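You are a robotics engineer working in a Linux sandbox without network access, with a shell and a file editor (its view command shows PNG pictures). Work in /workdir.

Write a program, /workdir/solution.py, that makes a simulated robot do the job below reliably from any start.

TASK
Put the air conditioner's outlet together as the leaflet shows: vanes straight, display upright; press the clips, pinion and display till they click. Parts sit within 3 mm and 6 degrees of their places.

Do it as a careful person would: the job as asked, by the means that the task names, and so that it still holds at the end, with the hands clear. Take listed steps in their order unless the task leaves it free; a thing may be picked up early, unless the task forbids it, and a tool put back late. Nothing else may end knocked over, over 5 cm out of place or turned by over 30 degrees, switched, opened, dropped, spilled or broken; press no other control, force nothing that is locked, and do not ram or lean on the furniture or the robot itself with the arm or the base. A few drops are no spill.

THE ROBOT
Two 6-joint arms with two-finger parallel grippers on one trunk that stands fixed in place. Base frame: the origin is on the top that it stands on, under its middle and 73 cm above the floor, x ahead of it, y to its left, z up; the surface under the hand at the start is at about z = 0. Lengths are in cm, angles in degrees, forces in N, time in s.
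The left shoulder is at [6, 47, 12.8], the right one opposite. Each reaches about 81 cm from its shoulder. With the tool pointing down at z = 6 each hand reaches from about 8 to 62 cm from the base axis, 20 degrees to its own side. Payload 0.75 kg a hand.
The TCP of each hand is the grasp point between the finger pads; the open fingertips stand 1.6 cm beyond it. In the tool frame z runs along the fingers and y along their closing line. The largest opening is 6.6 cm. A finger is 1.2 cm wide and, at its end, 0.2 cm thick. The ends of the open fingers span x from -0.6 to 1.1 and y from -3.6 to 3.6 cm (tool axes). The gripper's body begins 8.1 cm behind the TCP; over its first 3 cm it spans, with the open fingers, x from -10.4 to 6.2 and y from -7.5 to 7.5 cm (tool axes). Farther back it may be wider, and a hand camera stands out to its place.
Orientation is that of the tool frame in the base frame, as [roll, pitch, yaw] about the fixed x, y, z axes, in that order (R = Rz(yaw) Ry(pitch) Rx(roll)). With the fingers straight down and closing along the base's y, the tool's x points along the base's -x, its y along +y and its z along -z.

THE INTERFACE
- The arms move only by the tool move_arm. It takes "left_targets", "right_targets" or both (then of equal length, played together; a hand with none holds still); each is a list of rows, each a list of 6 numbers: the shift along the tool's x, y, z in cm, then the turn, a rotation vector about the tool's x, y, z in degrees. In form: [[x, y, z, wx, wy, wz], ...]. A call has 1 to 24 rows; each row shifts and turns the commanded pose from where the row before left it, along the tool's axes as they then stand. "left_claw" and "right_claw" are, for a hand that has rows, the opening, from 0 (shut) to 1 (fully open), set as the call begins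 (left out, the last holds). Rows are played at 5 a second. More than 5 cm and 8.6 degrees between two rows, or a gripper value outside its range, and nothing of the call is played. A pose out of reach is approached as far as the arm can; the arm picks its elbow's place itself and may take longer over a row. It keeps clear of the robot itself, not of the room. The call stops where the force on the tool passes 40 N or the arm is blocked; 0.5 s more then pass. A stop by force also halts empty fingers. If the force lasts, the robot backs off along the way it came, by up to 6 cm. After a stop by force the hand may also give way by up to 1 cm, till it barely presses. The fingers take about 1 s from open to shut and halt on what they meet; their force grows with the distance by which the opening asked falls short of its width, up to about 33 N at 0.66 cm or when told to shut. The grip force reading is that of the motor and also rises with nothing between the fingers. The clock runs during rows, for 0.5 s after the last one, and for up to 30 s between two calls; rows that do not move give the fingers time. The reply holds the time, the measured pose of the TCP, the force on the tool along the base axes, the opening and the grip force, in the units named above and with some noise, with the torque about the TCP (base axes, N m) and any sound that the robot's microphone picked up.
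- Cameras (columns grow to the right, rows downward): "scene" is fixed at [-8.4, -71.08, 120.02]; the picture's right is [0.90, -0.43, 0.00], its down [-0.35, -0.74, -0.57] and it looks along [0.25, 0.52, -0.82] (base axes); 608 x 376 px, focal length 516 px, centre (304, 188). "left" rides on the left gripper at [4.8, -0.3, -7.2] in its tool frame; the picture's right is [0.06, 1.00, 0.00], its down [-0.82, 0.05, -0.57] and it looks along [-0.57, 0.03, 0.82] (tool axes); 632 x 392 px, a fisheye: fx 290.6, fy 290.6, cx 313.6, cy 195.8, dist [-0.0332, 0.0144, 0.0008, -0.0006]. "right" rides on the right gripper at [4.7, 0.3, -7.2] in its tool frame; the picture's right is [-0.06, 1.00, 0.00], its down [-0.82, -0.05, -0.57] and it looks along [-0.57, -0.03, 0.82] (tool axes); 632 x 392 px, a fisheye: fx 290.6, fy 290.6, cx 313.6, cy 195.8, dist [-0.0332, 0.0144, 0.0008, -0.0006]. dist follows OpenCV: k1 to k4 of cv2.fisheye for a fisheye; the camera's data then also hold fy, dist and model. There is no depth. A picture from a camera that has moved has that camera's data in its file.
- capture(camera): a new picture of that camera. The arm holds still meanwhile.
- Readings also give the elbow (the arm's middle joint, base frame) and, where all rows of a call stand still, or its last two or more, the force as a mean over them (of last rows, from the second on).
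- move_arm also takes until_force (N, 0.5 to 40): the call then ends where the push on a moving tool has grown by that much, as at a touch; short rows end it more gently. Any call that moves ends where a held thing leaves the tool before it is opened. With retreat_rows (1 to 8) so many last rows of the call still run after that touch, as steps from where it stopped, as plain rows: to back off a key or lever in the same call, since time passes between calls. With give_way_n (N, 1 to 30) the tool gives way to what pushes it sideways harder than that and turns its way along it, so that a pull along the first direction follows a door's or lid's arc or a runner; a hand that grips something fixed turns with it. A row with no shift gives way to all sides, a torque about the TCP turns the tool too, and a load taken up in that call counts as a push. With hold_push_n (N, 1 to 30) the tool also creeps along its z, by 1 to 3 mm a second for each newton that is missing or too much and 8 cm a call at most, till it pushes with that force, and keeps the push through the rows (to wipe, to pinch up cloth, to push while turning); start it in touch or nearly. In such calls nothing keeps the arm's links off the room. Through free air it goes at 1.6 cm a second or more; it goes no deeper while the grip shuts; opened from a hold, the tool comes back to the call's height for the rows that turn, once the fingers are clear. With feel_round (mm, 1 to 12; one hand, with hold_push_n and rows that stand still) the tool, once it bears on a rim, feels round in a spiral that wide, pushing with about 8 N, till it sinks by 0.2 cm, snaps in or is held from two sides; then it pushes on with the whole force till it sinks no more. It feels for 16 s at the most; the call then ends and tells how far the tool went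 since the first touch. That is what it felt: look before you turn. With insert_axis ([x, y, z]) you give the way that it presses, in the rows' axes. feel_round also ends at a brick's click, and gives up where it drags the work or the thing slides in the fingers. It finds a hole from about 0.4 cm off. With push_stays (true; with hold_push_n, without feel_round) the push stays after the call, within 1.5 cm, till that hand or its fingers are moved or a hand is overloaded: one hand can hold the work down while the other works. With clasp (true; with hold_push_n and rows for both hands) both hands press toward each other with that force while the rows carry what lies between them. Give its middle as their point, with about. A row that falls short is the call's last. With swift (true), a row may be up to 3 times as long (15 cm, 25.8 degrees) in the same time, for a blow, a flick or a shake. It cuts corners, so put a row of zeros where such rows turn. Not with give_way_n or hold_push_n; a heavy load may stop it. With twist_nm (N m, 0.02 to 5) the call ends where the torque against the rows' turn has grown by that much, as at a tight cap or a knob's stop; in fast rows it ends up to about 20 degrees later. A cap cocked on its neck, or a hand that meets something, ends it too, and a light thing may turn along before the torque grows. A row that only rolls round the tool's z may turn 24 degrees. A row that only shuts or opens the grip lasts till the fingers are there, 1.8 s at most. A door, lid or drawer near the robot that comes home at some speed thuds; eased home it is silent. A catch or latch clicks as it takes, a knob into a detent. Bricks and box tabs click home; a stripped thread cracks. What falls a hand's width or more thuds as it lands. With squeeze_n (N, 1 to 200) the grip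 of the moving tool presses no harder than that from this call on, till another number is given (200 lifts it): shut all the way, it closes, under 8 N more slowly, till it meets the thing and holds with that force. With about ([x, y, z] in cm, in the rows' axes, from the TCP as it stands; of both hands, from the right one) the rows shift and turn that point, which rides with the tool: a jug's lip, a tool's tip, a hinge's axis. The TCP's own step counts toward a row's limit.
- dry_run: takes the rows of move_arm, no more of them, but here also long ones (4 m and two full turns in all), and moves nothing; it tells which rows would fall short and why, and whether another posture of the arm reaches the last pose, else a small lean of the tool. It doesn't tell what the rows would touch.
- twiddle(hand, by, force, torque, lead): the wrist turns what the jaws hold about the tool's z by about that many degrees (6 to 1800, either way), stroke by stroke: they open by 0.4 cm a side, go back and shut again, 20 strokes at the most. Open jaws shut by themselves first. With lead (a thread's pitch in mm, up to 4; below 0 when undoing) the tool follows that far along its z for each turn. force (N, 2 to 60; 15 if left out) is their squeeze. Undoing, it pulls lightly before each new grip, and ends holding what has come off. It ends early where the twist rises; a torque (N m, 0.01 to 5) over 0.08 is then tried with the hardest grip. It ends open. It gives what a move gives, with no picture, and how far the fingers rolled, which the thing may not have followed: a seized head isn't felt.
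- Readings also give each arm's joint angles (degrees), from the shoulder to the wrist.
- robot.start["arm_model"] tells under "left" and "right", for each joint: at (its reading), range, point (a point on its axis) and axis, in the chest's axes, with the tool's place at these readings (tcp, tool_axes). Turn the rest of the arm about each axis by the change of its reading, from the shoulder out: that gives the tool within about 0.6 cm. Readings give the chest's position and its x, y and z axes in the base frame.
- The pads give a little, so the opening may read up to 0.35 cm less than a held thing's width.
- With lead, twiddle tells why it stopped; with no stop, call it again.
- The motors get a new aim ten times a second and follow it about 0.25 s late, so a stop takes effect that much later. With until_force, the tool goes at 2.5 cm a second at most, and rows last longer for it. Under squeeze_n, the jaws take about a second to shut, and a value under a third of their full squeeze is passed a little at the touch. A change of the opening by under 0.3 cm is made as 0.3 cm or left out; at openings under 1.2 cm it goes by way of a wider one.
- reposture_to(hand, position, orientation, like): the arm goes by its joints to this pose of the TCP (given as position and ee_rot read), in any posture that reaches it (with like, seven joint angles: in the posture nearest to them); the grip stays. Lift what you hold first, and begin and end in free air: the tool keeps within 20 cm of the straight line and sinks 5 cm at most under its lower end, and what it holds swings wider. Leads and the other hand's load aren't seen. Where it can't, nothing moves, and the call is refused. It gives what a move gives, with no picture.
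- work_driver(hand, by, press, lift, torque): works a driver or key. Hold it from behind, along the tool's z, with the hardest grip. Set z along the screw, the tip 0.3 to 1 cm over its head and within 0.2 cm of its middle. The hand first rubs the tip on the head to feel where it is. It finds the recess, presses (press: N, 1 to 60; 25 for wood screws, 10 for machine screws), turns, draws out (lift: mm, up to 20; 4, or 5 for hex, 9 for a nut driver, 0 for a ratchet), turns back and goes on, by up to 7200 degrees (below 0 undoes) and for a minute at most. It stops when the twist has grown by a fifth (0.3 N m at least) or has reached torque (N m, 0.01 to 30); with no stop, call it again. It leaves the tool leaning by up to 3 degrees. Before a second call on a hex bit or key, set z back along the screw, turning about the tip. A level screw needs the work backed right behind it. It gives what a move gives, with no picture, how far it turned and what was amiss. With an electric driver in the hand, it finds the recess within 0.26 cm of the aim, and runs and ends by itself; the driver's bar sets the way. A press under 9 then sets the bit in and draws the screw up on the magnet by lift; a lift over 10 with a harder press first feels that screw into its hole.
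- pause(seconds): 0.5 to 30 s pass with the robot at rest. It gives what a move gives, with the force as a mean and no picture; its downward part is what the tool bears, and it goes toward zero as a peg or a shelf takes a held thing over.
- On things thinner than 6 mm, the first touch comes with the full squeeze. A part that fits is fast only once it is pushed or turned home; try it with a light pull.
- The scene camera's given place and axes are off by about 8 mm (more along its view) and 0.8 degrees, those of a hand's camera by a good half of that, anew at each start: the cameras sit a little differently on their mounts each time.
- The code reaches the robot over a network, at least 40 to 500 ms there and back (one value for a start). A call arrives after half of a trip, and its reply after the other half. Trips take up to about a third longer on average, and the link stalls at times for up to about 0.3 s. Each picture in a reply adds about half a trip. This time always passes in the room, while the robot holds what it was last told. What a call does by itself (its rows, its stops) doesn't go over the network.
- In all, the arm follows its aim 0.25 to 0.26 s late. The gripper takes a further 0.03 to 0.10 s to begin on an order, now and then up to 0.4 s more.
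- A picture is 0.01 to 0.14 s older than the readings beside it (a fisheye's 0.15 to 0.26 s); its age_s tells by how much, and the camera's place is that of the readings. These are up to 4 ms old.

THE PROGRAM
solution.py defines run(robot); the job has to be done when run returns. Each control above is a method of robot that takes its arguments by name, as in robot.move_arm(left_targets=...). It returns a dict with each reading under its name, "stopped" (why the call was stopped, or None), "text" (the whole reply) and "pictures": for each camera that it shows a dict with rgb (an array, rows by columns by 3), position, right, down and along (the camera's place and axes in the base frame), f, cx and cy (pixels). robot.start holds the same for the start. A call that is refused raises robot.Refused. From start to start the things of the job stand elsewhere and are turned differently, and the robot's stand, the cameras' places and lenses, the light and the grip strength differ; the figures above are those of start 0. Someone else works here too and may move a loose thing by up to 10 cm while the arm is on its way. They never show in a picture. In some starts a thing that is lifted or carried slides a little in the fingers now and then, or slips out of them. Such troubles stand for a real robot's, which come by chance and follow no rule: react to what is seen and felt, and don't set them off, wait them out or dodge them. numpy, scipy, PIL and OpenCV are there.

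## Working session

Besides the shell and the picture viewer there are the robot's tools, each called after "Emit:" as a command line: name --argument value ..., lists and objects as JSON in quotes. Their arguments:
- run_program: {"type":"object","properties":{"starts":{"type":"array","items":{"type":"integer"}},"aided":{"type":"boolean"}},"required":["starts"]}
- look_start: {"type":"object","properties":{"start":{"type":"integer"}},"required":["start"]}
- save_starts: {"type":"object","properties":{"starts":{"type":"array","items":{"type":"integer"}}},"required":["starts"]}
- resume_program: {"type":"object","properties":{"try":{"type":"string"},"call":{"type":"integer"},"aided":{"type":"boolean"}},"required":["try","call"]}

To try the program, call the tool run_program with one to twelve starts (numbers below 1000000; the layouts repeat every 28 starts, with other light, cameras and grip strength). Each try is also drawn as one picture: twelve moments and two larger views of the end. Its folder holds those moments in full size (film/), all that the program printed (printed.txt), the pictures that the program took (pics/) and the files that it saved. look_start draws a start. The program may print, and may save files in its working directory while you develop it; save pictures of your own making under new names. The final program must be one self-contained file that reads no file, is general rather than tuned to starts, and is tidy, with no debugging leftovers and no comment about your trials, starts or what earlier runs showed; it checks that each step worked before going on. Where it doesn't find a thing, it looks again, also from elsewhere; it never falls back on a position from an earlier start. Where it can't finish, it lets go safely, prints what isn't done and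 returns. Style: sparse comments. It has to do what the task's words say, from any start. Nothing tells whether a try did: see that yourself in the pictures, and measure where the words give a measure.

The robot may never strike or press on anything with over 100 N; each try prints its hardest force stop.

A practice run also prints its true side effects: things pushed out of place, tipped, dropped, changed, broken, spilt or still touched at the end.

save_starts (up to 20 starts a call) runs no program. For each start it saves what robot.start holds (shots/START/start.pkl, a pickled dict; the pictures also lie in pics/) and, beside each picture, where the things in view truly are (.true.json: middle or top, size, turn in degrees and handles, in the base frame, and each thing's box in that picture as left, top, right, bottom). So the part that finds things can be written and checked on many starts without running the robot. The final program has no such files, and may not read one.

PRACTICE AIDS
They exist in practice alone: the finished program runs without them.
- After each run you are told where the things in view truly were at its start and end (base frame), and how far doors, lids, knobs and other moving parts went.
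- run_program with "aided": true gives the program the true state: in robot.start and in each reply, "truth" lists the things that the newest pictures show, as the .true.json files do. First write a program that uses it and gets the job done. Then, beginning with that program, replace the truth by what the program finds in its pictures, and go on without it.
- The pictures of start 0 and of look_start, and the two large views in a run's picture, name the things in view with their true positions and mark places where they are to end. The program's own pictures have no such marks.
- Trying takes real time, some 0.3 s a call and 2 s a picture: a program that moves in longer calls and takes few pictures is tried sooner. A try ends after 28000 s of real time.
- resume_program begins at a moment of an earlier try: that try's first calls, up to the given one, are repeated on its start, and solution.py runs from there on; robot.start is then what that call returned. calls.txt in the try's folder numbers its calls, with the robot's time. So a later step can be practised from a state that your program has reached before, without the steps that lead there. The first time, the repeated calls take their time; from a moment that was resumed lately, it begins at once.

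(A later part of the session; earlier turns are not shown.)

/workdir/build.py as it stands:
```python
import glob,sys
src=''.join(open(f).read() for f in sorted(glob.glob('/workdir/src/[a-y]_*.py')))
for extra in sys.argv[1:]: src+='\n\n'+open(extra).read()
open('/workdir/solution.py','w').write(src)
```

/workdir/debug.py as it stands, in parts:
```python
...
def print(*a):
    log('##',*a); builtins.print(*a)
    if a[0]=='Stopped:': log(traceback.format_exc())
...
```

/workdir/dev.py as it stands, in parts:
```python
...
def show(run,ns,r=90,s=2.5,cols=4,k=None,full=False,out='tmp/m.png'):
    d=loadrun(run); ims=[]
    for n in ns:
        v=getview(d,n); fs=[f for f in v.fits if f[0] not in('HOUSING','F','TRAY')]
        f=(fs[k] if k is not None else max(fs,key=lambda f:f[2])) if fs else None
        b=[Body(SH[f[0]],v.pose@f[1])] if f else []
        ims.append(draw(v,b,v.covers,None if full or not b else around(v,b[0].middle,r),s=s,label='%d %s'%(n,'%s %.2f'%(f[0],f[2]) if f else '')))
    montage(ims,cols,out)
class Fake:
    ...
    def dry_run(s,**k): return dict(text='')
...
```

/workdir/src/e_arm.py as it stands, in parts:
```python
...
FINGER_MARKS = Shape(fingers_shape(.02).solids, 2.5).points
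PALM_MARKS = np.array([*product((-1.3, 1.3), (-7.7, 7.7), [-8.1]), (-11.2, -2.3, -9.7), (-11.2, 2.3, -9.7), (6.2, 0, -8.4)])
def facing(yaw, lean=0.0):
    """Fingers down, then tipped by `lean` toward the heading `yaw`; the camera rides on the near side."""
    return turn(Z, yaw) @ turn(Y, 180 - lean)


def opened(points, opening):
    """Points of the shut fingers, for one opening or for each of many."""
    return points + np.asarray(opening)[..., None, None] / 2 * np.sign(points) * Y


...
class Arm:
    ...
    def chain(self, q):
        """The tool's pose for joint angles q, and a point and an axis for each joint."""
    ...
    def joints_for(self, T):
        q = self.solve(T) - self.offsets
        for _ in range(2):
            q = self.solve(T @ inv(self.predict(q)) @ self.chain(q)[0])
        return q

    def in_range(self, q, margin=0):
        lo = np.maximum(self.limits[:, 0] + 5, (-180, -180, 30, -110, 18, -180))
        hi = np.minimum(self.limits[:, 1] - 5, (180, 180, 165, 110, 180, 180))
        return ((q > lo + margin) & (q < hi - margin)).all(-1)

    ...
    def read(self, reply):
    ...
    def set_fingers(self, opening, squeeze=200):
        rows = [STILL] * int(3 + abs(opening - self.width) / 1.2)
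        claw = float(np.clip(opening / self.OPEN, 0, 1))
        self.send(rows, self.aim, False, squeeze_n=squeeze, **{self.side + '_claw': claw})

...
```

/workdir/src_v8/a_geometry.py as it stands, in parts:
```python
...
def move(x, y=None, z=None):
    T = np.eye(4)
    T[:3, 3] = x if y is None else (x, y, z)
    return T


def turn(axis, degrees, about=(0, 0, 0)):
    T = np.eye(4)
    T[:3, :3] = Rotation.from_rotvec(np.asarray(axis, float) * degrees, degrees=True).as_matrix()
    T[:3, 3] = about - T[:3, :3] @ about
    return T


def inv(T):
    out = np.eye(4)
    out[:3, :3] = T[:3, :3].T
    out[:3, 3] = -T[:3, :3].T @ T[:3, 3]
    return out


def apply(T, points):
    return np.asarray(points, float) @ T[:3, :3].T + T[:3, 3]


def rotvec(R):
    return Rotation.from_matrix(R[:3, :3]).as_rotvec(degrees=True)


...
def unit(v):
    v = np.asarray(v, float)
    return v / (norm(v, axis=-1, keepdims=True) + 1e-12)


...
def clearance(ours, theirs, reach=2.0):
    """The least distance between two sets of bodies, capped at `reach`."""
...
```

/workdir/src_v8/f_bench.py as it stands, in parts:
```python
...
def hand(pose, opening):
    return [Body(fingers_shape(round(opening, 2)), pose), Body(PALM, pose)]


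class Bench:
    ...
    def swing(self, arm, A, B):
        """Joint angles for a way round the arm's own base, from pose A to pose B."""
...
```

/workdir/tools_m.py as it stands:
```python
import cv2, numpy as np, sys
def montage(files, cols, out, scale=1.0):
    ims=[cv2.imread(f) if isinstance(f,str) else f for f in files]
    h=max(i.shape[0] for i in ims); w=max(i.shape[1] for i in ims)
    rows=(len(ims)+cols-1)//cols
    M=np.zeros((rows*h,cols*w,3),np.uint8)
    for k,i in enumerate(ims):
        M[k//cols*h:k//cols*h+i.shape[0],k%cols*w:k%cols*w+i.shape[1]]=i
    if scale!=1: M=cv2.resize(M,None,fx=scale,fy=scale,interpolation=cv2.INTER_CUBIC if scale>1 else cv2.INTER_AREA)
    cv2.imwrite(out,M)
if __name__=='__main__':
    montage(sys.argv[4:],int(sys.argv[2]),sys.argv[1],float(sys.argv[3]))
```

```bash
cd /workdir && L=runs/034_start140/log.txt; n=$(grep -n "PLAN motor" $L | head -1 | cut -d: -f1); sed -n "$((n+14)),$((n+110))p" $L | grep -v "cmd" | cut -c1-170 | head -70; ls runs/034_start140 runs/034_start140/film; cat runs/034_start140/calls.txt | sed -n 1349,1356p | cut -c1-400
```

```text
     fingers 0.00 -> 2.64 f 33 moved [ 0.1 -0.3 -0.8]
   > rise
[165 r c1348]
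     grip 0.76 of 0.76 [ 0.02 -0.01  0.04 -0.08 -1.3   0.13] w 2.64
   > insert
   REPLY right stopped in row 5 (right hand): the held thing left the tool; the commanded pose is now the measured one ['stopped in row 5 (right hand): the held thing lef
## stopped in row 5 (right hand): the held thing left the tool; the commanded pose is now the measured one
   > take_stock
     fingers 6.60 -> 6.60 f 0 moved [-0. -0. -0.]
   > seek
[166 r c1353 H 0.77 d[-0.1  -0.11  0.32]]
   > inspect
[167 r c1356 H 0.75 d[-0.16 -0.6  -0.44]]
     check MOTOR 0.27 sup 0.37 shown 1.00 [-0.02  0.03 -0.11 -0.93  1.2   0.86] [ 2.   -6.47  1.2 ]
     check MOTOR 0.03 sup 0.10 shown 0.56 [ 0.02  0.01 -0.   -0.   -0.01  0.15] [-4.79 -0.61  1.5 ]
     check MOTOR 0.02 sup 0.06 shown 0.58 [-0.01  0.04  0.01 -0.02 -0.   -0.79] [-4.78 -0.61  1.15]
     check MOTOR 0.02 sup 0.14 shown 0.37 [-0.    0.    0.    0.   -0.02  0.37] [-3.54 -1.65  1.77]
     check MOTOR 0.04 sup 0.17 shown 0.48 [-0.15 -0.06 -0.    0.01 -0.06 -1.33] [-3.97 -0.66  1.28]
     check MOTOR 0.06 sup 0.18 shown 0.98 [-0.05 -0.42 -0.05  0.28 -0.01  3.23] [ 1.26 -5.34  1.72]
     check MOTOR 0.30 sup 0.39 shown 1.00 [  0.24  -0.15  -0.03  -0.14   0.29 -12.72] [ 2.01 -6.45  1.24]
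     check MOTOR 0.11 sup 0.25 shown 1.00 [ 0.59 -0.22 -0.02  0.03 -0.13 -0.66] [ 2.6  -6.66  1.22]
     check MOTOR 0.13 sup 0.27 shown 1.00 [-0.05 -0.63 -0.08  0.32 -0.04 -0.17] [ 2.28 -5.42  1.43]
     check MOTOR 0.08 sup 0.24 shown 0.97 [-0.22 -0.24 -0.03  0.06 -0.08  2.84] [ 2.21 -4.79  1.47]
     check MOTOR 0.08 sup 0.32 shown 0.91 [ 0.25 -0.07 -0.01 -0.23 -0.09 11.41] [ 1.15 -4.76  1.13]
     check MOTOR 0.03 sup 0.14 shown 0.90 [ -0.55  -0.12   0.07   0.77  -1.39 -10.43] [-4.05 -3.26  2.01]
     check MOTOR 0.13 sup 0.33 shown 0.70 [ 0.4   0.12 -0.59  0.12  0.98  6.76] [-6.45  2.59  1.6 ]
     check MOTOR 0.02 sup 0.14 shown 0.36 [ 0.03  0.03  0.11 -0.06  0.05 -0.47] [-3.43 -1.7   1.97]
     check MOTOR 0.04 sup 0.12 shown 0.52 [ 0.01 -0.05 -0.2   0.11 -0.11  1.16] [-3.85 -1.92  1.31]
     check MOTOR 0.06 sup 0.27 shown 0.29 [ 0.12  0.03 -0.09 -0.    0.17  1.71] [-3.66 -0.85  1.36]
     check MOTOR 0.05 sup 0.21 shown 0.55 [-0.11 -0.06 -0.07 -0.01 -0.31 -2.28] [-3.99 -1.02  1.27]
     check MOTOR 0.06 sup 0.24 shown 0.95 [ 0.01  0.01  0.01 -0.05  0.31  2.14] [ 1.94 -4.75  1.55]
     check MOTOR 0.07 sup 0.30 shown 0.93 [ 0.19 -0.06 -0.18 -0.57  0.05 11.69] [ 0.9  -4.97  1.19]
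     check MOTOR 0.28 sup 0.43 shown 1.00 [ 0.53 -0.12 -0.4   0.01 -1.81 -8.2 ] [ 1.89 -6.88  1.72]
     check MOTOR 0.07 sup 0.24 shown 1.00 [ 0.56  0.22  0.46 -0.93  1.22  4.84] [ 2.45 -6.72  2.2 ]
     check MOTOR 0.04 sup 0.20 shown 0.83 [ -0.54  -1.52  -0.83 -17.49  -8.55 -82.5 ] [ 1.7  -4.49  0.47]
     check MOTOR 0.10 sup 0.38 shown 1.00 [ 0.51 -0.36 -1.35  1.28  0.5   8.44] [ 1.81 -5.37  0.28]
     check MOTOR 0.30 sup 0.42 shown 1.00 [-0.04  0.15 -0.27 -1.81  1.34  1.11] [ 1.99 -6.34  1.05]
     check MOTOR 0.31 sup 0.40 shown 1.00 [ 0.    0.08 -0.02 -0.35  0.31  0.98] [ 2.   -6.43  1.25]
     check MOTOR 0.28 sup 0.38 shown 1.00 [-0.01  0.06 -0.1  -0.41  0.47  0.02] [ 1.98 -6.52  1.28]
[168 r c1359 H 0.65 d[-0.09 -0.09  0.12]]
[169 l c1363 H 0.90 d[ 0.13 -0.43  0.27]]
[170 l c1366 H 0.75 d[ 0.1   0.44 -0.27]]
[171 r c1370 H 0.78 d[0.36 0.08 0.15]]
   > inspect
[172 l c1374 H 0.90 d[ 0.03 -0.13  0.2 ]]
     check MOTOR 0.14 sup 0.25 shown 1.00 [-0.28 -0.49  0.02 -0.01 -0.05 -4.42] [25.86  2.44  3.04]
     check MOTOR 0.20 sup 0.31 shown 0.81 [ 0.02  0.57 -0.09 -0.3   0.02  0.65] [25.16 -8.82  1.86]
     check MOTOR 0.19 sup 0.31 shown 0.85 [-0.33  0.48 -0.07 -0.24 -0.16  1.21] [25.88 -8.74  1.88]
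     check MOTOR 0.08 sup 0.17 shown 0.86 [ 0.08  0.67 -0.11 -0.3   0.15  2.74] [24.47 -8.88  2.2 ]
     check MOTOR 0.18 sup 0.28 shown 0.97 [-0.12 -0.09  0.01  0.05 -0.05  0.87] [ 25.72 -10.21   2.33]
     check MOTOR 0.00 sup 0.01 shown 0.24 [-0.01  0.01 -0.   -0.   -0.01 -0.07] [25.09  9.49  2.62]
     check MOTOR 0.05 sup 0.19 shown 0.24 [-0.22  0.02 -0.    0.   -0.09 -4.99] [25.79 10.04  2.31]
     check MOTOR 0.02 sup 0.07 shown 0.25 [-0.03  0.04 -0.    0.   -0.   -0.29] [25.46 10.09  2.31]
     check MOTOR 0.16 sup 0.28 shown 0.74 [ 0.07 -0.01  0.   -0.01 -0.41 -5.63] [26.27 -9.94  1.28]
     check MOTOR 0.17 sup 0.31 shown 0.80 [ 0.    0.18 -0.7  -0.4   0.14  1.69] [24.8  -9.57  1.1 ]
     check MOTOR 0.22 sup 0.36 shown 1.00 [-0.36 -0.15  0.41  0.64 -1.93 -3.89] [ 25.59 -10.27   3.1 ]
     check MOTOR 0.11 sup 0.25 shown 0.92 [ 0.25  0.21 -0.86  0.27  0.6  -3.41] [24.48 -8.34  2.65]
     check MOTOR 0.21 sup 0.35 shown 0.86 [ 0.24 -0.09  0.5   1.22  2.67 13.77] [25.26 -8.04  2.81]
     check MOTOR 0.02 sup 0.09 shown 0.23 [ 0.09  0.07  0.03 -0.08  0.08  1.88] [25.08  9.76  2.21]
     check MOTOR 0.03 sup 0.13 shown 0.32 [-0.02 -0.02 -0.03  0.07 -0.06 -0.58] [26.48 10.04  1.64]
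     check MOTOR 0.04 sup 0.12 shown 0.32 [ 0.11 -0.08  0.02  0.19  0.28  0.08] [24.89  9.44  2.75]
     check MOTOR 0.02 sup 0.07 shown 0.33 [-0.05  0.03 -0.02 -0.02  0.   -0.26] [25.78 10.09  1.73]
     check MOTOR 0.17 sup 0.32 shown 1.00 [-0.31 -0.82 -0.7   0.4  -0.14 -3.79] [25.84  2.09  2.32]
     check MOTOR 0.14 sup 0.27 shown 1.00 [-0.06 -0.07  0.   -0.01  0.13  2.45] [25.86  2.17  2.24]
     check MOTOR 0.17 sup 0.31 shown 1.00 [-0.04 -0.07 -0.03 -0.21  0.06 -0.71] [25.86  2.26  2.62]
[173 r c1378 H 0.82 d[-0.02 -0.29 -0.5 ]]
[174 r c1381 H 0.74 d[-0.01 -0.19 -0.17]]
[175 l c1385 H 0.65 d[-0.2   0.23 -0.19]]
[176 l c1388 H 0.82 d[ 0.22 -0.32  0.36]]
[177 r c1392]
runs/034_start140:
calls.txt
film
film.png
log.pkl
log.txt
pics
printed.txt
solution.py

runs/034_start140/film:
00_0s.png
01_66s.png
02_145s.png
03_286s.png
04_583s.png
05_800s.png
06_1219s.png
07_1666s.png
08_2164s.png
09_2526s.png
10_2954s.png
11_3452s.png
1349 2246.2 s move_arm
1350 2247.7 s move_arm
1351 2249.2 s move_arm
1352 2250.7 s move_arm
1353 2252.1 s move_arm
1354 2253.6 s move_arm
1355 2255.1 s move_arm
1356 2257.6 s move_arm
```

```bash
cd /workdir && cat dev.py | sed -n 60,138p
```

```text
    for span in rounds:
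        cache={}; data=[]
        for i,g in enumerate(groups):
            for v,arg in g['views']:
                if arg not in cache:
                    S=Shape(make(par,arg),spacing); cache[arg]=S,np.array([(Shape(make({**par,k:par[k]+1e-3},arg),spacing,S.counts).points-S.points)/1e-3 for k in free])
                S,dP=cache[arg]; o=Outline(v,[Body(S,g['pose'])],g.get('others',()))
                if 'keep' in g:
                    k=g['keep'](S.points[o.index])
                    for a in ('points','normals','pixels','contrast','strength','owner','index','weight'): setattr(o,a,getattr(o,a)[k])
                if len(o)<20: continue
                J=o.sensitivity(g['about']); data.append((i,o,o.candidates(span),np.hstack([np.einsum('ni,ij,knj->nk',J[:,:3],g['pose'][:3,:3],dP[:,o.index]),J])))
        x=np.zeros(n+6*len(groups)); cur=np.array([par[k] for k in free])
        for sg in np.linspace(span*.6,span*.3,5):
            H=np.zeros((len(x),len(x))); b=np.zeros(len(x)); H[:n,:n]=np.eye(n)/sig**2; b[:n]=-(cur+x[:n]-p0)/sig**2
            for i,g in enumerate(groups):
                sl=np.r_[n+6*i:n+6*i+6]; pr=np.linalg.inv(g['cov']); H[np.ix_(sl,sl)]+=pr; b[sl]-=pr@(g['v']+x[sl])
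            for i,o,f,A in data:
                idx=np.r_[:n,n+6*i:n+6*i+6]; m,w=o.match(f,A@x[idx],sg); w=w*.4
                H[np.ix_(idx,idx)]+=(A.T*w)@A; b[idx]+=A.T@(w*m)
            x+=np.linalg.solve(H,b)
        for k,d in zip(free,x): par[k]+=d
        for i,g in enumerate(groups):
            v=x[n+6*i:n+6*i+6]; g['pose']=nudge(v,g['about'])@g['pose']; g['v']=g['v']+v
    sd=np.sqrt(np.diag(np.linalg.inv(H)))[:n]
    print(' '.join('%s=%.3f(%d)'%(k,par[k],1000*e) for k,e in zip(free,sd)))
    print('support',np.array([o.support() for i,o,f,A in data]))
    return par
def load_views(run):
    d=pickle.load(open(f'/workdir/runs/{run}/log.pkl','rb')); out=[]
    for l in d['views']:
        if run<'017' and 0: l['pose']=move(0,0,.3)@l['pose']; l['tool']=move(0,0,.3)@l['tool']
        v=View(dict(l['pic'],rgb=cv2.imdecode(l['pic']['rgb'],1)),l['pose']); v.covers=hand(l['tool'],l['width'])[:1]; v.side=l['side']; v.tool=l['tool']; v.tag=l['tag']; out.append(v)
    return d['H'],out
def truth(start):
    out={}
    for c in ('scene','left','right'):
        for t in json.load(open(f'/workdir/shots/{start%28}/pics/000_{c}.true.json'))['things']: out[t['name'],tuple(t['centre'])]=t
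    return list(out.values())
def tri(*obs):
    A=np.zeros((3,3)); b=np.zeros(3)
    for v,p in obs:
        d=v.rays(np.array(p,float)); M=np.eye(3)-np.outer(d,d); A+=M; b+=M@v.eye
    return np.linalg.solve(A,b)
def scene(start):
    return View(pickle.load(open(f'/workdir/shots/{start}/start.pkl','rb'))['pictures']['scene'])
def plot(series,w=460,h=300,title=''):
    im=np.full((h,w,3),255,np.uint8); al=np.concatenate([np.ravel(s) for s in series]); lo,hi=al.min(),al.max()+1e-9
    step=10**np.floor(np.log10(hi-lo)-.3)
    for t in np.arange(np.ceil(lo/step),hi/step)*step:
        y=int(h-10-(t-lo)/(hi-lo)*(h-30)); cv2.line(im,(0,y),(w,y),(225,225,225)); cv2.putText(im,'%g'%round(t,4),(0,y),0,.35,(90,90,90))
    for s,c in zip(series,[(0,0,0),(0,0,220),(220,0,0),(0,150,0),(200,0,200),(0,150,200)]):
        p=np.c_[np.linspace(35,w-5,len(s)),h-10-(np.array(s)-lo)/(hi-lo)*(h-30)].astype(int); cv2.polylines(im,[p],False,c,1,cv2.LINE_AA)
        for u in p: cv2.circle(im,tuple(u),2,c,-1)
    cv2.putText(im,title,(60,14),0,.5,(0,0,0)); return im
SH=dict(HOUSING=HOUSING,VANE=VANE,BAR=BAR,FLAP=FLAP,CLIP=CLIP,MOTOR=MOTOR,PINION=PINION,DISPLAY=DISPLAY,FULL_TRAY=TRAY,BAR_REST=BAR_REST,TRAY=TRAY)
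def getview(d,n):
    l=d['views'][n]; v=View(dict(l['pic'],rgb=cv2.imdecode(l['pic']['rgb'],1)),l['pose']); v.covers=hand(l['tool'],l['width'])[:1]; v.side=l['side']; v.tool=l['tool']; v.fits=l['fits']; return v
def loadrun(run): return pickle.load(open(f'/workdir/runs/{run}/log.pkl','rb'))
def show(run,ns,r=90,s=2.5,cols=4,k=None,full=False,out='tmp/m.png'):
    d=loadrun(run); ims=[]
    for n in ns:
        v=getview(d,n); fs=[f for f in v.fits if f[0] not in('HOUSING','F','TRAY')]
        f=(fs[k] if k is not None else max(fs,key=lambda f:f[2])) if fs else None
        b=[Body(SH[f[0]],v.pose@f[1])] if f else []
        ims.append(draw(v,b,v.covers,None if full or not b else around(v,b[0].middle,r),s=s,label='%d %s'%(n,'%s %.2f'%(f[0],f[2]) if f else '')))
    montage(ims,cols,out)
class Fake:
    def __init__(s,st): s.start=pickle.load(open(f'/workdir/shots/{st%28}/start.pkl','rb'))
    def dry_run(s,**k): return dict(text='')
def bench(run,n=None):
    """The state of a run at its picture n (or at its end)."""
    d=loadrun(run); b=Fitter(Fake(int(run.split('start')[1]))); b.housing=Body(HOUSING,d['H']); b.leaflet.pose=d['leaflet']
    for p,T in zip(b.parts,[T for _,T in d['parts']] if n is None else d['views'][n]['parts']): p.pose=T
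    b.fixtures+=[Body(SH[k],T) for k,T in d['fixtures'][3:] if k=='BAR_REST']; b.flap_rest.pose=next((T for k,T in d['fixtures'][3:] if k not in SH),b.flap_rest.pose); b.tray.pose=next((T for k,T in d['fixtures'] if k=='TRAY'),AWAY)
    for a in b.arms:
        a.tints=[d['tints'][a.side]]
        l=[l for l in d['views'][:None if n is None else n+1] if l['side']==a.side][-1]; a.q=a.solve(l['tool']); a.pose=a.predict(a.q); a.width=l['width']; a.mount=inv(l['tool'])@l['pose']
    return b,d
```

```bash
cd /workdir && export OMP_NUM_THREADS=1 OPENBLAS_NUM_THREADS=1 && cat > tmp/v.py <<'E'
exec(open('dev.py').read())
show('034_start140',[165,166,167,168,171,173],s=0.8,cols=3,full=True)
E
python3 tmp/v.py; grep "PLAN motor\|##" runs/034_start140/log.txt | tail -32 | cut -c1-150 | head -12
```

```text
## the right arm has no free way
PLAN motor t3083 c1524 right from [ 1.9 -6.2  1.2] lean (-41, 10) w 0.50 -> [ 36.1 -27.6   0. ] lean (45, 0) slop 5 up 0 
## the right arm has no free way
PLAN motor t3083 c1524 right from [ 1.9 -6.2  1.2] lean (51, 10) w 0.50 -> [ 36.3 -27.8   0. ] lean (-35, 0) slop 5 up 0 
## the right arm has no free way
PLAN motor t3083 c1524 right from [ 1.9 -6.2  1.2] lean (-41, 10) w 0.50 -> [ 36.1 -27.6   0. ] lean (45, 0) slop 5 up 0 
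## the right arm has no free way
PLAN motor t3083 c1524 right from [ 1.9 -6.2  1.2] lean (51, 10) w 0.50 -> [ 36.3 -27.8   0. ] lean (-35, 0) slop 5 up 0 
## the right arm has no free way
PLAN motor t3083 c1524 right from [ 1.9 -6.2  1.2] lean (-41, 10) w 0.50 -> [ 36.1 -27.6   0. ] lean (45, 0) slop 5 up 0 
## the right arm has no free way
PLAN motor t3083 c1524 right from [ 1.9 -6.2  1.2] lean (51, 10) w 0.50 -> [ 36.3 -27.8   0. ] lean (-35, 0) slop 5 up 0 
```

View /workdir/tmp/m.png

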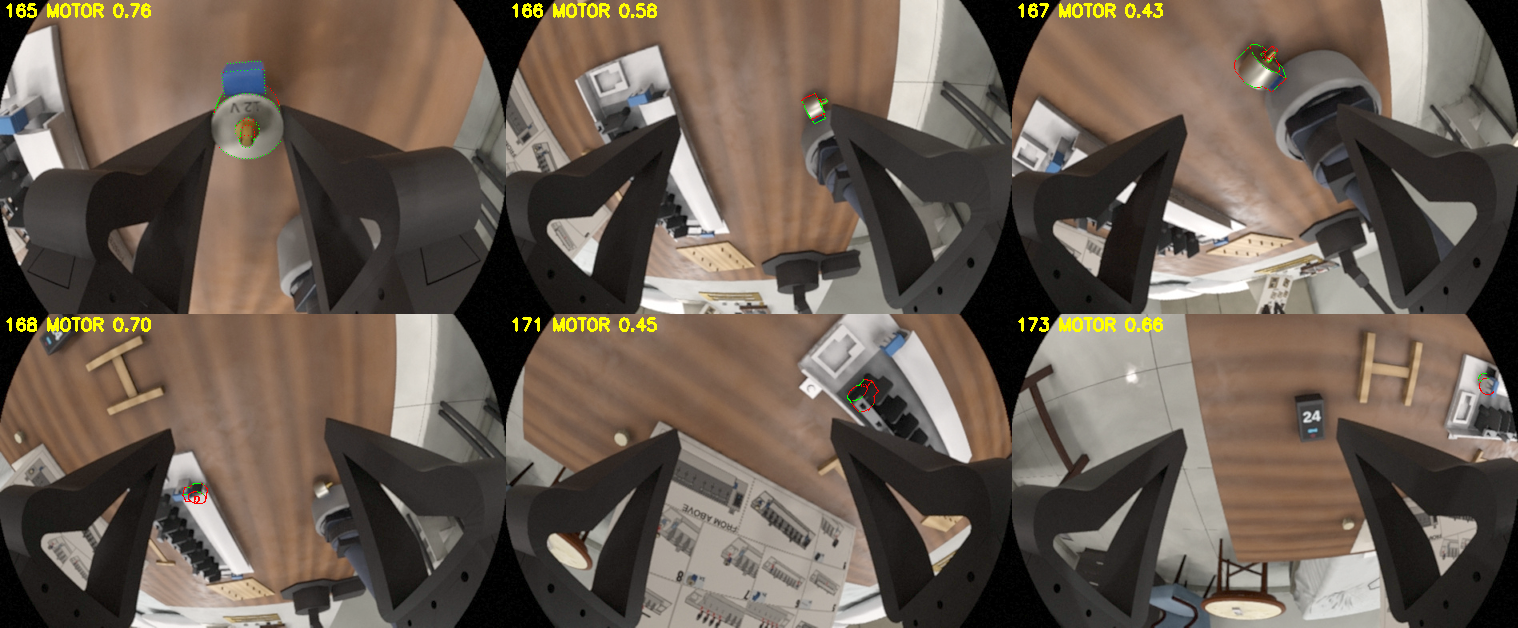

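```bash
cd /workdir && L=runs/034_start140/log.txt; n=$(grep -n "PLAN motor" $L | sed -n 2p | cut -d: -f1); sed -n "$((n-12)),$((n+24))p" $L | grep -v "cmd\|check" | cut -c1-170; cat tmp/f2.py
```

```text
PLAN motor t3083 c1524 right from [ 1.9 -6.2  1.2] lean (51, 10) w 0.50 -> [ 36.3 -27.8   0. ] lean (-35, 0) slop 5 up 0 
     not allowed right [ 0.2 -7.3  7.8]
     not allowed right [ 0.2 -7.3  7.8]
     not allowed right [ 0.2 -7.3  7.8]
     not allowed right [ 0.2 -7.3  7.8]
     not allowed right [ 0.2 -7.3  7.8]
     not allowed right [ 0.2 -7.3  7.8]
## the right arm has no free way
PLAN motor t3083 c1524 right from [ 1.9 -6.2  1.2] lean (-41, 10) w 0.50 -> [ 36.1 -27.6   0. ] lean (45, 0) slop 5 up 0 
     not allowed right [-0.  -7.5  7.6]
     not allowed right [-0.  -7.5  7.6]
     not allowed right [-0.  -7.5  7.6]
     not allowed right [-0.  -7.5  7.6]
     not allowed right [-0.  -7.5  7.6]
     not allowed right [-0.  -7.5  7.6]
## the right arm has no free way
PLAN motor t3083 c1524 right from [ 1.9 -6.2  1.2] lean (51, 10) w 0.50 -> [ 36.3 -27.8   0. ] lean (-35, 0) slop 5 up 0 
     not allowed right [ 0.2 -7.3  7.8]
     not allowed right [ 0.2 -7.3  7.8]
     not allowed right [ 0.2 -7.3  7.8]
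     not allowed right [ 0.2 -7.3  7.8]
     not allowed right [ 0.2 -7.3  7.8]
     not allowed right [ 0.2 -7.3  7.8]
## the right arm has no free way
PLAN motor t3083 c1524 right from [ 1.9 -6.2  1.2] lean (-41, 10) w 0.50 -> [ 36.1 -27.6   0. ] lean (45, 0) slop 5 up 0 
exec(open('dev.py').read())
def lean_of(T): return round(float(np.degrees(np.arctan2(-T[2, 0], -T[2, 2])))), round(float(np.degrees(np.arcsin(np.clip(abs(T[2, 1]), 0, 1)))))
ims=[]
for st,idx,ns in (('033_start124',(8,9),(117,118,119,120)),('033_start128',range(8),(75,)),('032_start122',(11,),(168,)),('032_start124',(14,),(196,198)),('032_start121',(15,),(194,))):
  for n in ns:
    b,d=bench(st,n); v=getview(d,n); arm=getattr(b,v.side)
    if st=='033_start124': p=min((b.parts[i] for i in idx if b.parts[i].pose is not None),key=lambda p:norm(p.middle-(7,-25,0)))
    else: p=min((b.parts[i] for i in idx if b.parts[i].pose is not None),key=lambda p:p.middle[2])
    p.handled=p.fallen=True; i=b.parts.index(p)
    before=p.middle; t=time.time()
    ok=b.track(arm,v,p,.5); f=b.finder(arm,v,p); m=f.check(p.shape,p.pose).merit
    s=b.plan(p,SEATS[1 if i<8 else i]) if '128' in st else None
    print(st,n,ok,'%.2f'%m,before,p.middle,'up',p.pose[2,:3],'%.0fs'%(time.time()-t),s and (s.width,s.arm.side,lean_of(p.pose@s.grasp),s.end[:3,3],lean_of(s.end@s.grasp),s.place.pose[2,:3],s.final))
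    ims.append(draw(v,[p],v.covers,around(v,p.middle,100),s=1.5,label='%s %d'%(st[-3:],n)))
montage(ims,5,'tmp/m.png')
d=loadrun('033_start118')
for n in range(168,176):
    b,d=bench('033_start118',n); v=getview(d,n); b.parts[14].pose=None; f=b.finder(getattr(b,v.side),v); s=f.check(PINION,b.seat_pose(SEATS[14]),5,.3,True); print(n,'%.2f'%s.merit,s.middle,'empty display seat %.2f'%f.check(DISPLAY,b.seat_pose(SEATS[15]),5,.3,True).merit)
```

```bash
cd /workdir && cat src/a_geometry.py | sed -n 1,264p
```

```text
from collections import namedtuple
from contextlib import suppress
from functools import cached_property, lru_cache
from itertools import product

import cv2
import numpy as np
from scipy.linalg import block_diag
from scipy.spatial import ConvexHull
from scipy.spatial.transform import Rotation

X, Y, Z = np.eye(3)
norm = np.linalg.norm


# ---------------------------------------------------------------- poses (4 x 4, cm, degrees)

def move(x, y=None, z=None):
    T = np.eye(4)
    T[:3, 3] = x if y is None else (x, y, z)
    return T


def turn(axis, degrees, about=(0, 0, 0)):
    T = np.eye(4)
    T[:3, :3] = Rotation.from_rotvec(np.asarray(axis, float) * degrees, degrees=True).as_matrix()
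    T[:3, 3] = about - T[:3, :3] @ about
    return T


def inv(T):
    out = np.eye(4)
    out[:3, :3] = T[:3, :3].T
    out[:3, 3] = -T[:3, :3].T @ T[:3, 3]
    return out


def apply(T, points):
    return np.asarray(points, float) @ T[:3, :3].T + T[:3, 3]


def rotvec(R):
    return Rotation.from_matrix(R[:3, :3]).as_rotvec(degrees=True)


def nudge(v, about):
    """The motion that shifts the point `about` by v[:3] and turns round it by v[3:]."""
    return move(v[:3]) @ turn(v[3:], 1, np.asarray(about, float))


def nudges(v, about):
    out = np.tile(np.eye(4), (len(v), 1, 1))
    out[:, :3, :3] = Rotation.from_rotvec(v[:, 3:], degrees=True).as_matrix()
    out[:, :3, 3] = v[:, :3] + about - (out[:, :3, :3] @ np.asarray(about)[..., None])[..., 0]
    return out


def swivel(a, b):
    """The least turn that takes direction a to direction b."""
    axis = np.cross(a, b)
    return turn(unit(axis if norm(axis) > 1e-6 else np.cross(a, (.6, .8, 0) if abs(a[2]) > .1 else Z)), angle(a, b))


def gap(A, B, about=None):
    """The six numbers v for which nudge(v, about) @ A is B."""
    about = A[:3, 3] if about is None else about
    D = B @ inv(A)
    return np.r_[apply(D, about) - about, rotvec(D)]


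def dot(a, b):
    return sum(a[..., i] * b[..., i] for i in range(a.shape[-1]))


def unit(v):
    v = np.asarray(v, float)
    return v / (norm(v, axis=-1, keepdims=True) + 1e-12)


def wrap(degrees, period=360):
    return (degrees + period / 2) % period - period / 2


def heading(v):
    return np.degrees(np.arctan2(v[1], v[0]))


def flat(T):
    """The level pose on the table under T."""
    return move(*T[:2, 3], 0) @ turn(Z, heading(T[:3, 0]))


def angle(a, b):
    return np.degrees(np.arccos(np.clip(unit(a) @ unit(b), -1, 1)))


# ---------------------------------------------------------------- shapes made of convex solids

class Solid:
    """The convex hull of two matching rings of corners."""

    def __init__(self, ring0, ring1, colour, round_=False):
        a, b = np.asarray(ring0, float), np.asarray(ring1, float)
        n = len(a)
        self.corners = np.vstack([a, b])
        self.centre = (self.corners.min(0) + self.corners.max(0)) / 2
        self.radius = norm(self.corners - self.centre, axis=1).max()
        self.colour, self.round = np.asarray(colour, float), round_
        a2, b2 = np.roll(a, -1, 0), np.roll(b, -1, 0)
        normals = unit(np.vstack([np.cross(b2 - a, b - a2), np.cross(a, a2).sum(0), np.cross(b, b2).sum(0)]))
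        anchors = np.vstack([(a + a2 + b + b2) / 4, a.mean(0), b.mean(0)])
        normals *= np.sign(((anchors - self.corners.mean(0)) * normals).sum(1))[:, None]
        self.normals, self.offsets = normals, (normals * anchors).sum(1)
        self.edges = []
        for i in range(n):
            self.edges += [(a[i], a2[i], i, n, False), (b[i], b2[i], i, n + 1, False)]
            bend = angle(normals[i], normals[(i - 1) % n])
            self.edges.append((a[i], b[i], i, (i - 1) % n, round_ and bend < 50))

    def moved(self, T):
        return Solid(*np.split(apply(T, self.corners), 2), self.colour, self.round)

    def distance(self, points):
        return (self.normals @ points.T - self.offsets[:, None]).max(0)


def prism(outline, lo, hi, colour, axis=2, round_=False):
    outline = np.asarray(outline, float)
    return Solid(np.insert(outline, axis, lo, 1), np.insert(outline, axis, hi, 1), colour, round_)


def box(x0, x1, y0, y1, z0, z1, colour):
    return prism([(x0, y0), (x1, y0), (x1, y1), (x0, y1)], z0, z1, colour)


def rod(u, v, r0, lo, hi, colour, r1=None, axis=2, sides=16):
    t = np.arange(sides) * 2 * np.pi / sides
    ring = np.c_[np.cos(t), np.sin(t)] * (1 + 1.6 / sides ** 2)
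    r1 = r0 if r1 is None else r1
    return Solid(np.insert((u, v) + r0 * ring, axis, lo, 1), np.insert((u, v) + r1 * ring, axis, hi, 1), colour, True)


class Shape:
    def __init__(self, solids, spacing=0.12, counts=None, rough=0.0):
        self.solids, self.rough = solids, rough
        self.corners = np.vstack([s.corners for s in solids])
        self.lo, self.hi = self.corners.min(0), self.corners.max(0)
        self.centre, self.radius = (self.lo + self.hi) / 2, norm(self.hi - self.lo) / 2
        self.centres = np.array([s.centre for s in solids])
        self.radii = np.array([s.radius for s in solids])
        edges = [(a, b, s.normals[i], s.normals[j], soft) for s in solids for a, b, i, j, soft in s.edges]
        a, b, n1, n2, soft = (np.array(column) for column in zip(*edges))
        length = norm(b - a, axis=1)
        if counts is None:
            counts = np.maximum(1, np.round(np.minimum(length, 2 + (length - 2) / 3) / spacing)).astype(int)
        self.counts = counts
        e = np.repeat(np.arange(len(a)), counts)
        t = np.concatenate([(np.arange(c) + .5) / c for c in counts])
        self.points = a[e] + t[:, None] * (b - a)[e]
        self.tangents, self.n1, self.n2, self.soft = unit(b - a)[e], n1[e], n2[e], soft[e]
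        self.outer = self.distance(self.points) > -.01

    def distance(self, points):
        return np.min([s.distance(points) for s in self.solids], axis=0)

    @cached_property
    def skin(self):
        """Points spread over the surface, with their normals, their colours and the area each stands for."""
        rng, found = np.random.default_rng(0), []
        hulls = [ConvexHull(s.corners) for s in self.solids]
        shares = np.array([h.area for h in hulls]) ** .7
        for solid, hull, share in zip(self.solids, hulls, shares / shares.sum()):
            facets, n = hull.points[hull.simplices], int(900 * share) + 1
            areas = norm(np.cross(facets[:, 1] - facets[:, 0], facets[:, 2] - facets[:, 0]), axis=1)
            i = np.searchsorted(areas.cumsum() / areas.sum(), (np.arange(n) + .5) / n)
            points = (rng.dirichlet((1, 1, 1), n)[..., None] * facets[i]).sum(1)
            found.append(np.c_[points, hull.equations[i, :3], np.tile([*solid.colour, hull.area / n], (n, 1))])
        found = rng.permutation(np.vstack(found))
        found = found[self.distance(found[:, :3] + .005 * found[:, 3:6]) > 0]
        return found[:, :3], found[:, 3:6], found[:, 6:9], found[:, 9]

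    @cached_property
    def stances(self):
        """The poses in which it can lie on a table, and how likely each is."""
        volumes = [ConvexHull(s.corners).volume for s in self.solids]
        middle = np.average([s.corners.mean(0) for s in self.solids], 0, volumes)
        planes = ConvexHull(self.corners).equations
        poses, odds = [], []
        for plane in np.unique(planes.round(5), axis=0):
            height = -plane[:3] @ middle - plane[3]
            if (planes @ [*(middle + height * plane[:3]), 1]).max() < 1e-3:
                poses.append(move(0, 0, height) @ swivel(plane[:3], -Z) @ move(-middle))
                odds.append(ConvexHull(apply(poses[-1], self.corners)[self.corners @ plane[:3] + plane[3] > -.02, :2]).volume)
        return np.array(poses), np.sqrt(odds) / np.sqrt(odds).sum()


class Body:
    def __init__(self, shape, pose):
        self.shape, self.pose = shape, pose

    @property
    def middle(self):
        return apply(self.pose, self.shape.centre)

    def distance(self, points, reach=3.0):
        """Signed distance of points from the body, capped at `reach`."""
        local = apply(inv(self.pose), points)
        out = np.full(len(local), reach)
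        near = np.flatnonzero(((local > self.shape.lo - reach) & (local < self.shape.hi + reach)).all(1))
        if len(near):
            out[near] = np.minimum(reach, self.shape.distance(local[near]))
        return out


def clearance(ours, theirs, reach=2.0):
    """The least distance between two sets of bodies, capped at `reach`."""
    least = reach
    for a in ours:
        for b in theirs:
            if norm(a.middle - b.middle) < a.shape.radius + b.shape.radius + reach:
                for one, other in ((a, b), (b, a)):
                    least = min(least, one.distance(apply(other.pose, other.shape.points[::2]), reach).min())
    return least


def lowest(bodies):
    return min(apply(b.pose, b.shape.corners)[:, 2].min() for b in bodies)


def cast(origin, rays, bodies):
    """For each ray: how far it gets, the index of the body hit (-1: the table) and the colour seen."""
    depth = np.where(rays[:, 2] < -1e-3, -origin[2] / np.minimum(rays[:, 2], -1e-3), 1e3)
    which = np.full(len(rays), -1)
    colour = np.tile(TABLE, (len(rays), 1))
    for k, body in enumerate(bodies):
        shape, back = body.shape, inv(body.pose)
        o, d = apply(back, origin), rays @ back[:3, :3].T
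        c = shape.centre - o
        near = np.flatnonzero(c @ c - np.maximum(d @ c, 0) ** 2 < shape.radius ** 2)
        if not len(near):
            continue
        c = shape.centres - o
        close = c @ d[near].T > np.sqrt(np.maximum(dot(c, c) - shape.radii ** 2, 0))[:, None]
        close[dot(c, c) < shape.radii ** 2] = True
        for j in np.flatnonzero(close.any(1)):
            solid, i = shape.solids[j], near[close[j]]
            slope = solid.normals @ d[i].T + 1e-12
            t = (solid.offsets - solid.normals @ o)[:, None] / slope
            entry = np.where(slope < 0, t, -1e9)
            first = entry.max(0)
            hit = (first < np.where(slope > 0, t, 1e9).min(0)) & (first > 0) & (first < depth[i])
            i = i[hit]
            depth[i], which[i] = first[hit], k
            colour[i] = shaded(solid.colour, solid.normals @ body.pose[2, :3])[entry[:, hit].argmax(0)]
    return depth, which, colour


def shaded(colour, up):
    """Polished steel mirrors the table, except where it faces up."""
    mirrored = (colour == STEEL).all(-1) * np.clip((.6 - up) / .25, 0, 1)
    return (colour + mirrored[..., None] * (.65 * TABLE - colour)) * (.55 + .45 * np.maximum(up, -.4))[..., None]


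TABLE, STEEL = np.array([105., 78, 60]), np.array([152., 147, 132])
```

```bash
cd /workdir && for r in runs/02[5-9]_* runs/03[0-4]_*; do s=$(grep "^##" $r/log.txt 2>/dev/null | grep -v "MB \|put together\|DROP" | cut -c4-60 | sort | uniq -c | awk '{$1=$1};1' | tr '\n' ';'); d=$(grep -c DROP $r/log.txt 2>/dev/null); echo "$(basename $r) d$d: ${s:0:230}"; done | grep -v "d[1-9]" | grep -v ": $"
```

```text
026_start39 d0: 1 the right arm has no free way;
026_start44 d0: 3 the left arm has no free way;
026_start55 d0: 1 the pinion would not go in;
026_start58 d0: 2 the left arm has no free way;1 the left arm would meet the robot;
026_start60 d0: 1 Not done: flap, left clip, right clip, motor, pinion, dis;1 Stopped: there is no way to bring the flap to its place;3 the flap would not go in;5 the right arm has no free way;
028_start62 d0: 1 the right arm has no free way;1 the right arm would meet the robot;
028_start64 d0: 1 the left arm has no free way;1 the right arm would meet the robot;
028_start71 d0: 1 the right arm has no free way;
028_start73 d0: 1 the fingers could not get round the vane;
028_start76 d0: 3 the fingers could not get round the clip;1 the right arm would meet the robot;
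028_start88 d0: 1 the fingers could not get round the clip;2 the left arm would meet the robot;
029_start79 d0: 1 f.stock():;
030_start107 d0: 2 the right arm would meet the robot;
030_start110 d0: 1 the motor has slid in the fingers;1 the right arm has no free way;
030_start79 d0: 1 Not done: vane 5, vane 6, left link bar, right link bar,;1 Stopped: the vane 6 could not be put in;13 the left arm would meet the robot;
030_start82 d0: 1 Not done: vane 1, vane 2, vane 3, vane 4, vane 5, vane 6,;1 Stopped: a link bar could not be moved out of the way;2 the fingers missed the link bar;
031_start115 d0: 1 the right arm has no free way;
031_start138 d0: 1 Not done: motor, pinion, display;1 Stopped: a motor was not found;1 the right arm has no free way;1 the right arm was stopped on its way;
031_start82 d0: 1 the right arm has no free way;
034_start139 d0: 1 Not done: right link bar, flap, left clip, right clip, mo;1 Stopped: the right link bar could not be put in;
```

```bash
cd /workdir && cat > tmp/probe.py <<'E'
def run(robot):
    b=Bench(robot); arm=b.right
    def ok(T):
        out=unit(T[:3,3]*(1,1,0))
        via=move(12*out+8*Z)@T
        path=b.swing(arm,arm.pose,via)+[arm.joints_for(move(12*out)@T),arm.joints_for(T)]
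        poses=[arm.chain(q)[0] for q in [arm.q,*path[:-1][::-(1+len(path)//20)][::-1],path[-1]]]
        rows=[[float(v) for v in (*D[:3,3],*rotvec(D))] for D in (inv(A)@B for A,B in zip(poses,poses[1:]))]
        t=robot.dry_run(right_targets=rows)['text']
        return "robot's body" not in t,t
    for w in (6.6,3.0):
        arm.set_fingers(w)
        for bearing in (-75,-30):
            for lean,roll,z in ((0,0,1.7),(25,0,1.7),(45,0,1.7),(60,0,1.7),(45,0,4),(45,0,7),(45,0,12),(45,90,4),(45,60,2.5)):
                lo,hi=3,22
                out=apply(turn(Z,bearing),X)
                for _ in range(7):
                    r=(lo+hi)/2
                    T=move(r*out+z*Z)@facing(bearing+180,lean)@turn(Z,roll)
                    good,t=ok(T)
                    if good: hi=r
                    else: lo=r
                T=move(hi*out+z*Z)@facing(bearing+180,lean)@turn(Z,roll)
                pts=apply(T,np.vstack([opened(FINGER_MARKS,w)])); pp=apply(T,PALM_MARKS); i=np.hypot(*pts.T[:2]).argmin(); j=np.hypot(*pp.T[:2]).argmin()
                print(w,bearing,lean,roll,z,'r %.1f'%hi,'finger %.1f z %.1f'%(np.hypot(*pts[i,:2]),pts[i,2]),'palm %.1f z %.1f'%(np.hypot(*pp[j,:2]),pp[j,2]),'range',arm.in_range(arm.joints_for(T)),'pole %.1f'%clearance(hand(T,w),b.fixtures[:1],9))
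    print(t)
E
python3 build.py tmp/probe.py
```

```text
(no output)
```

Emit:
run_program --starts '[140]'

```text
start 140: the program ran to its end; ended at 100 s after 254 calls; force stops 0; side effects: none; picture: runs/035_start140/film.png
truly, at the start (base frame, cm): air vane middle [22.9, 42.9, 3.5], turned -76.0 degrees; air vane middle [23.9, 38.8, 3.5], turned -76.0 degrees; air vane middle [24.9, 34.7, 3.5], turned -76.0 degrees; air vane middle [26.0, 30.6, 3.5], turned -76.0 degrees; air vane middle [31.4, 45.0, 3.5], turned -76.0 degrees; air vane middle [32.4, 40.9, 3.5], turned -76.0 degrees; air vane middle [33.5, 36.9, 3.5], turned -76.0 degrees; air vane middle [34.5, 32.8, 3.5], turned -76.0 degrees; link bar middle [14.5, -24.4, 1.2], turned -15.0 degrees; link bar middle [38.8, -30.8, 1.2], turned -8.0 degrees; louvre flap middle [41.8, 5.3, 1.6], turned -98.0 degrees; swing motor middle [8.5, -12.9, 1.5], turned 8.0 degrees; bearing clip middle [38.3, -26.1, 0.6], turned -58.0 degrees; bearing clip middle [13.1, 4.2, 0.6], turned 68.0 degrees; drive pinion middle [55.0, -31.3, 0.9], turned -172.0 degrees; display module middle [32.3, -41.0, 1.1], turned 98.0 degrees
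truly, at the end (base frame, cm): air vane middle [22.9, 42.9, 3.5], turned -76.0 degrees; air vane middle [23.9, 38.8, 3.5], turned -76.0 degrees; air vane middle [24.9, 34.7, 3.5], turned -76.0 degrees; air vane middle [26.0, 30.6, 3.5], turned -76.0 degrees; air vane middle [31.4, 45.0, 3.5], turned -76.0 degrees; air vane middle [32.4, 40.9, 3.5], turned -76.0 degrees; air vane middle [33.5, 36.9, 3.5], turned -76.0 degrees; air vane middle [34.5, 32.8, 3.5], turned -76.0 degrees; link bar middle [14.5, -24.4, 1.2], turned -15.0 degrees; link bar middle [38.8, -30.8, 1.2], turned -8.0 degrees; louvre flap middle [41.8, 5.3, 1.6], turned -98.0 degrees; swing motor middle [8.5, -12.9, 1.5], turned 8.0 degrees; bearing clip middle [38.3, -26.1, 0.6], turned -58.0 degrees; bearing clip middle [13.1, 4.2, 0.6], turned 68.0 degrees; display module middle [32.3, -41.0, 1.1], turned 98.0 degrees; louvre rest middle [41.8, 5.3, 0.6], turned -98.0 degrees
1.1 palm 24.9 z 16.2 range False pole 9.0
6.6 -75 45 0 4 r 6.0 finger 5.8 z 3.0 palm 5.4 z 18.8 range False pole 0.0
6.6 -75 45 0 7 r 3.1 finger 3.9 z 6.0 palm 3.1 z 21.8 range False pole 0.0
6.6 -75 45 0 12 r 3.1 finger 3.9 z 11.0 palm 3.1 z 26.8 range False pole 0.0
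6.6 -75 45 90 4 r 7.0 finger 3.4 z 5.3 palm 7.4 z 15.2 range False pole 0.0
6.6 -75 45 60 2.5 r 8.8 finger 5.7 z 3.5 palm 9.7 z 13.4 range False pole 1.0
6.6 -30 0 0 1.7 r 12.1 finger 10.2 z 8.1 palm 2.5 z 11.4 range True pole 0.0
6.6 -30 25 0 1.7 r 5.5 finger 5.8 z 0.3 palm 2.4 z 15.2 range True pole -1.0
6.6 -30 45 0 1.7 r 4.8 finger 4.9 z 0.7 palm 4.4 z 16.5 range True pole 0.0
6.6 -30 60 0 1.7 r 4.8 finger 4.7 z 1.1 palm 7.9 z 16.2 range True pole 0.0
6.6 -30 45 0 4 r 5.8 finger 5.7 z 3.0 palm 5.3 z 18.8 range True pole 0.0
6.6 -30 45 0 7 r 3.1 finger 3.9 z 6.0 palm 3.1 z 21.8 range True pole 0.0
6.6 -30 45 0 12 r 3.1 finger 3.9 z 11.0 palm 3.1 z 26.8 range True pole 0.0
6.6 -30 45 90 4 r 6.7 finger 3.1 z 5.3 palm 7.1 z 15.2 range True pole 0.0
6.6 -30 45 60 2.5 r 8.5 finger 5.4 z 3.5 palm 9.4 z 13.4 range True pole 0.0
3.0 -75 0 0 1.7 r 12.9 finger 10.6 z 8.1 palm 2.9 z 11.4 range True pole 0.0
3.0 -75 25 0 1.7 r 6.7 finger 6.1 z 0.3 palm 2.4 z 15.2 range True pole -1.0
3.0 -75 45 0 1.7 r 5.8 finger 4.8 z 0.7 palm 5.3 z 16.5 range False pole 0.0
3.0 -75 60 0 1.7 r 22.0 finger 20.6 z 1.1 palm 24.9 z 16.2 range False pole 9.0
3.0 -75 45 0 4 r 6.7 finger 5.7 z 3.0 palm 6.1 z 18.8 range False pole 0.0
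3.0 -75 45 0 7 r 4.6 finger 3.7 z 6.0 palm 4.2 z 21.8 range False pole 0.0
3.0 -75 45 0 12 r 3.1 finger 2.5 z 11.0 palm 3.1 z 26.8 range False pole 0.0
3.0 -75 45 90 4 r 7.9 finger 5.6 z 4.0 palm 8.3 z 15.2 range False pole 1.0
3.0 -75 45 60 2.5 r 7.9 finger 5.7 z 2.4 palm 8.9 z 13.4 range False pole 1.0
3.0 -30 0 0 1.7 r 11.9 finger 9.5 z 8.1 palm 2.4 z 11.4 range True pole 0.0
3.0 -30 25 0 1.7 r 5.7 finger 5.1 z 0.3 palm 2.3 z 15.2 range True pole -2.0
3.0 -30 45 0 1.7 r 5.5 finger 4.5 z 0.7 palm 5.0 z 16.5 range True pole 0.0
3.0 -30 60 0 1.7 r 5.7 finger 4.5 z 1.1 palm 8.8 z 16.2 range True pole 0.0
3.0 -30 45 0 4 r 6.4 finger 5.4 z 3.0 palm 5.8 z 18.8 range True pole 0.0
3.0 -30 45 0 7 r 4.3 finger 3.4 z 6.0 palm 4.0 z 21.8 range True pole 0.0
3.0 -30 45 0 12 r 3.1 finger 2.5 z 11.0 palm 3.1 z 26.8 range True pole 0.0
3.0 -30 45 90 4 r 7.5 finger 5.1 z 4.0 palm 7.8 z 15.2 range True pole 0.0
3.0 -30 45 60 2.5 r 7.6 finger 5.5 z 2.4 palm 8.6 z 13.4 range True pole 0.0
every row is in reach
```

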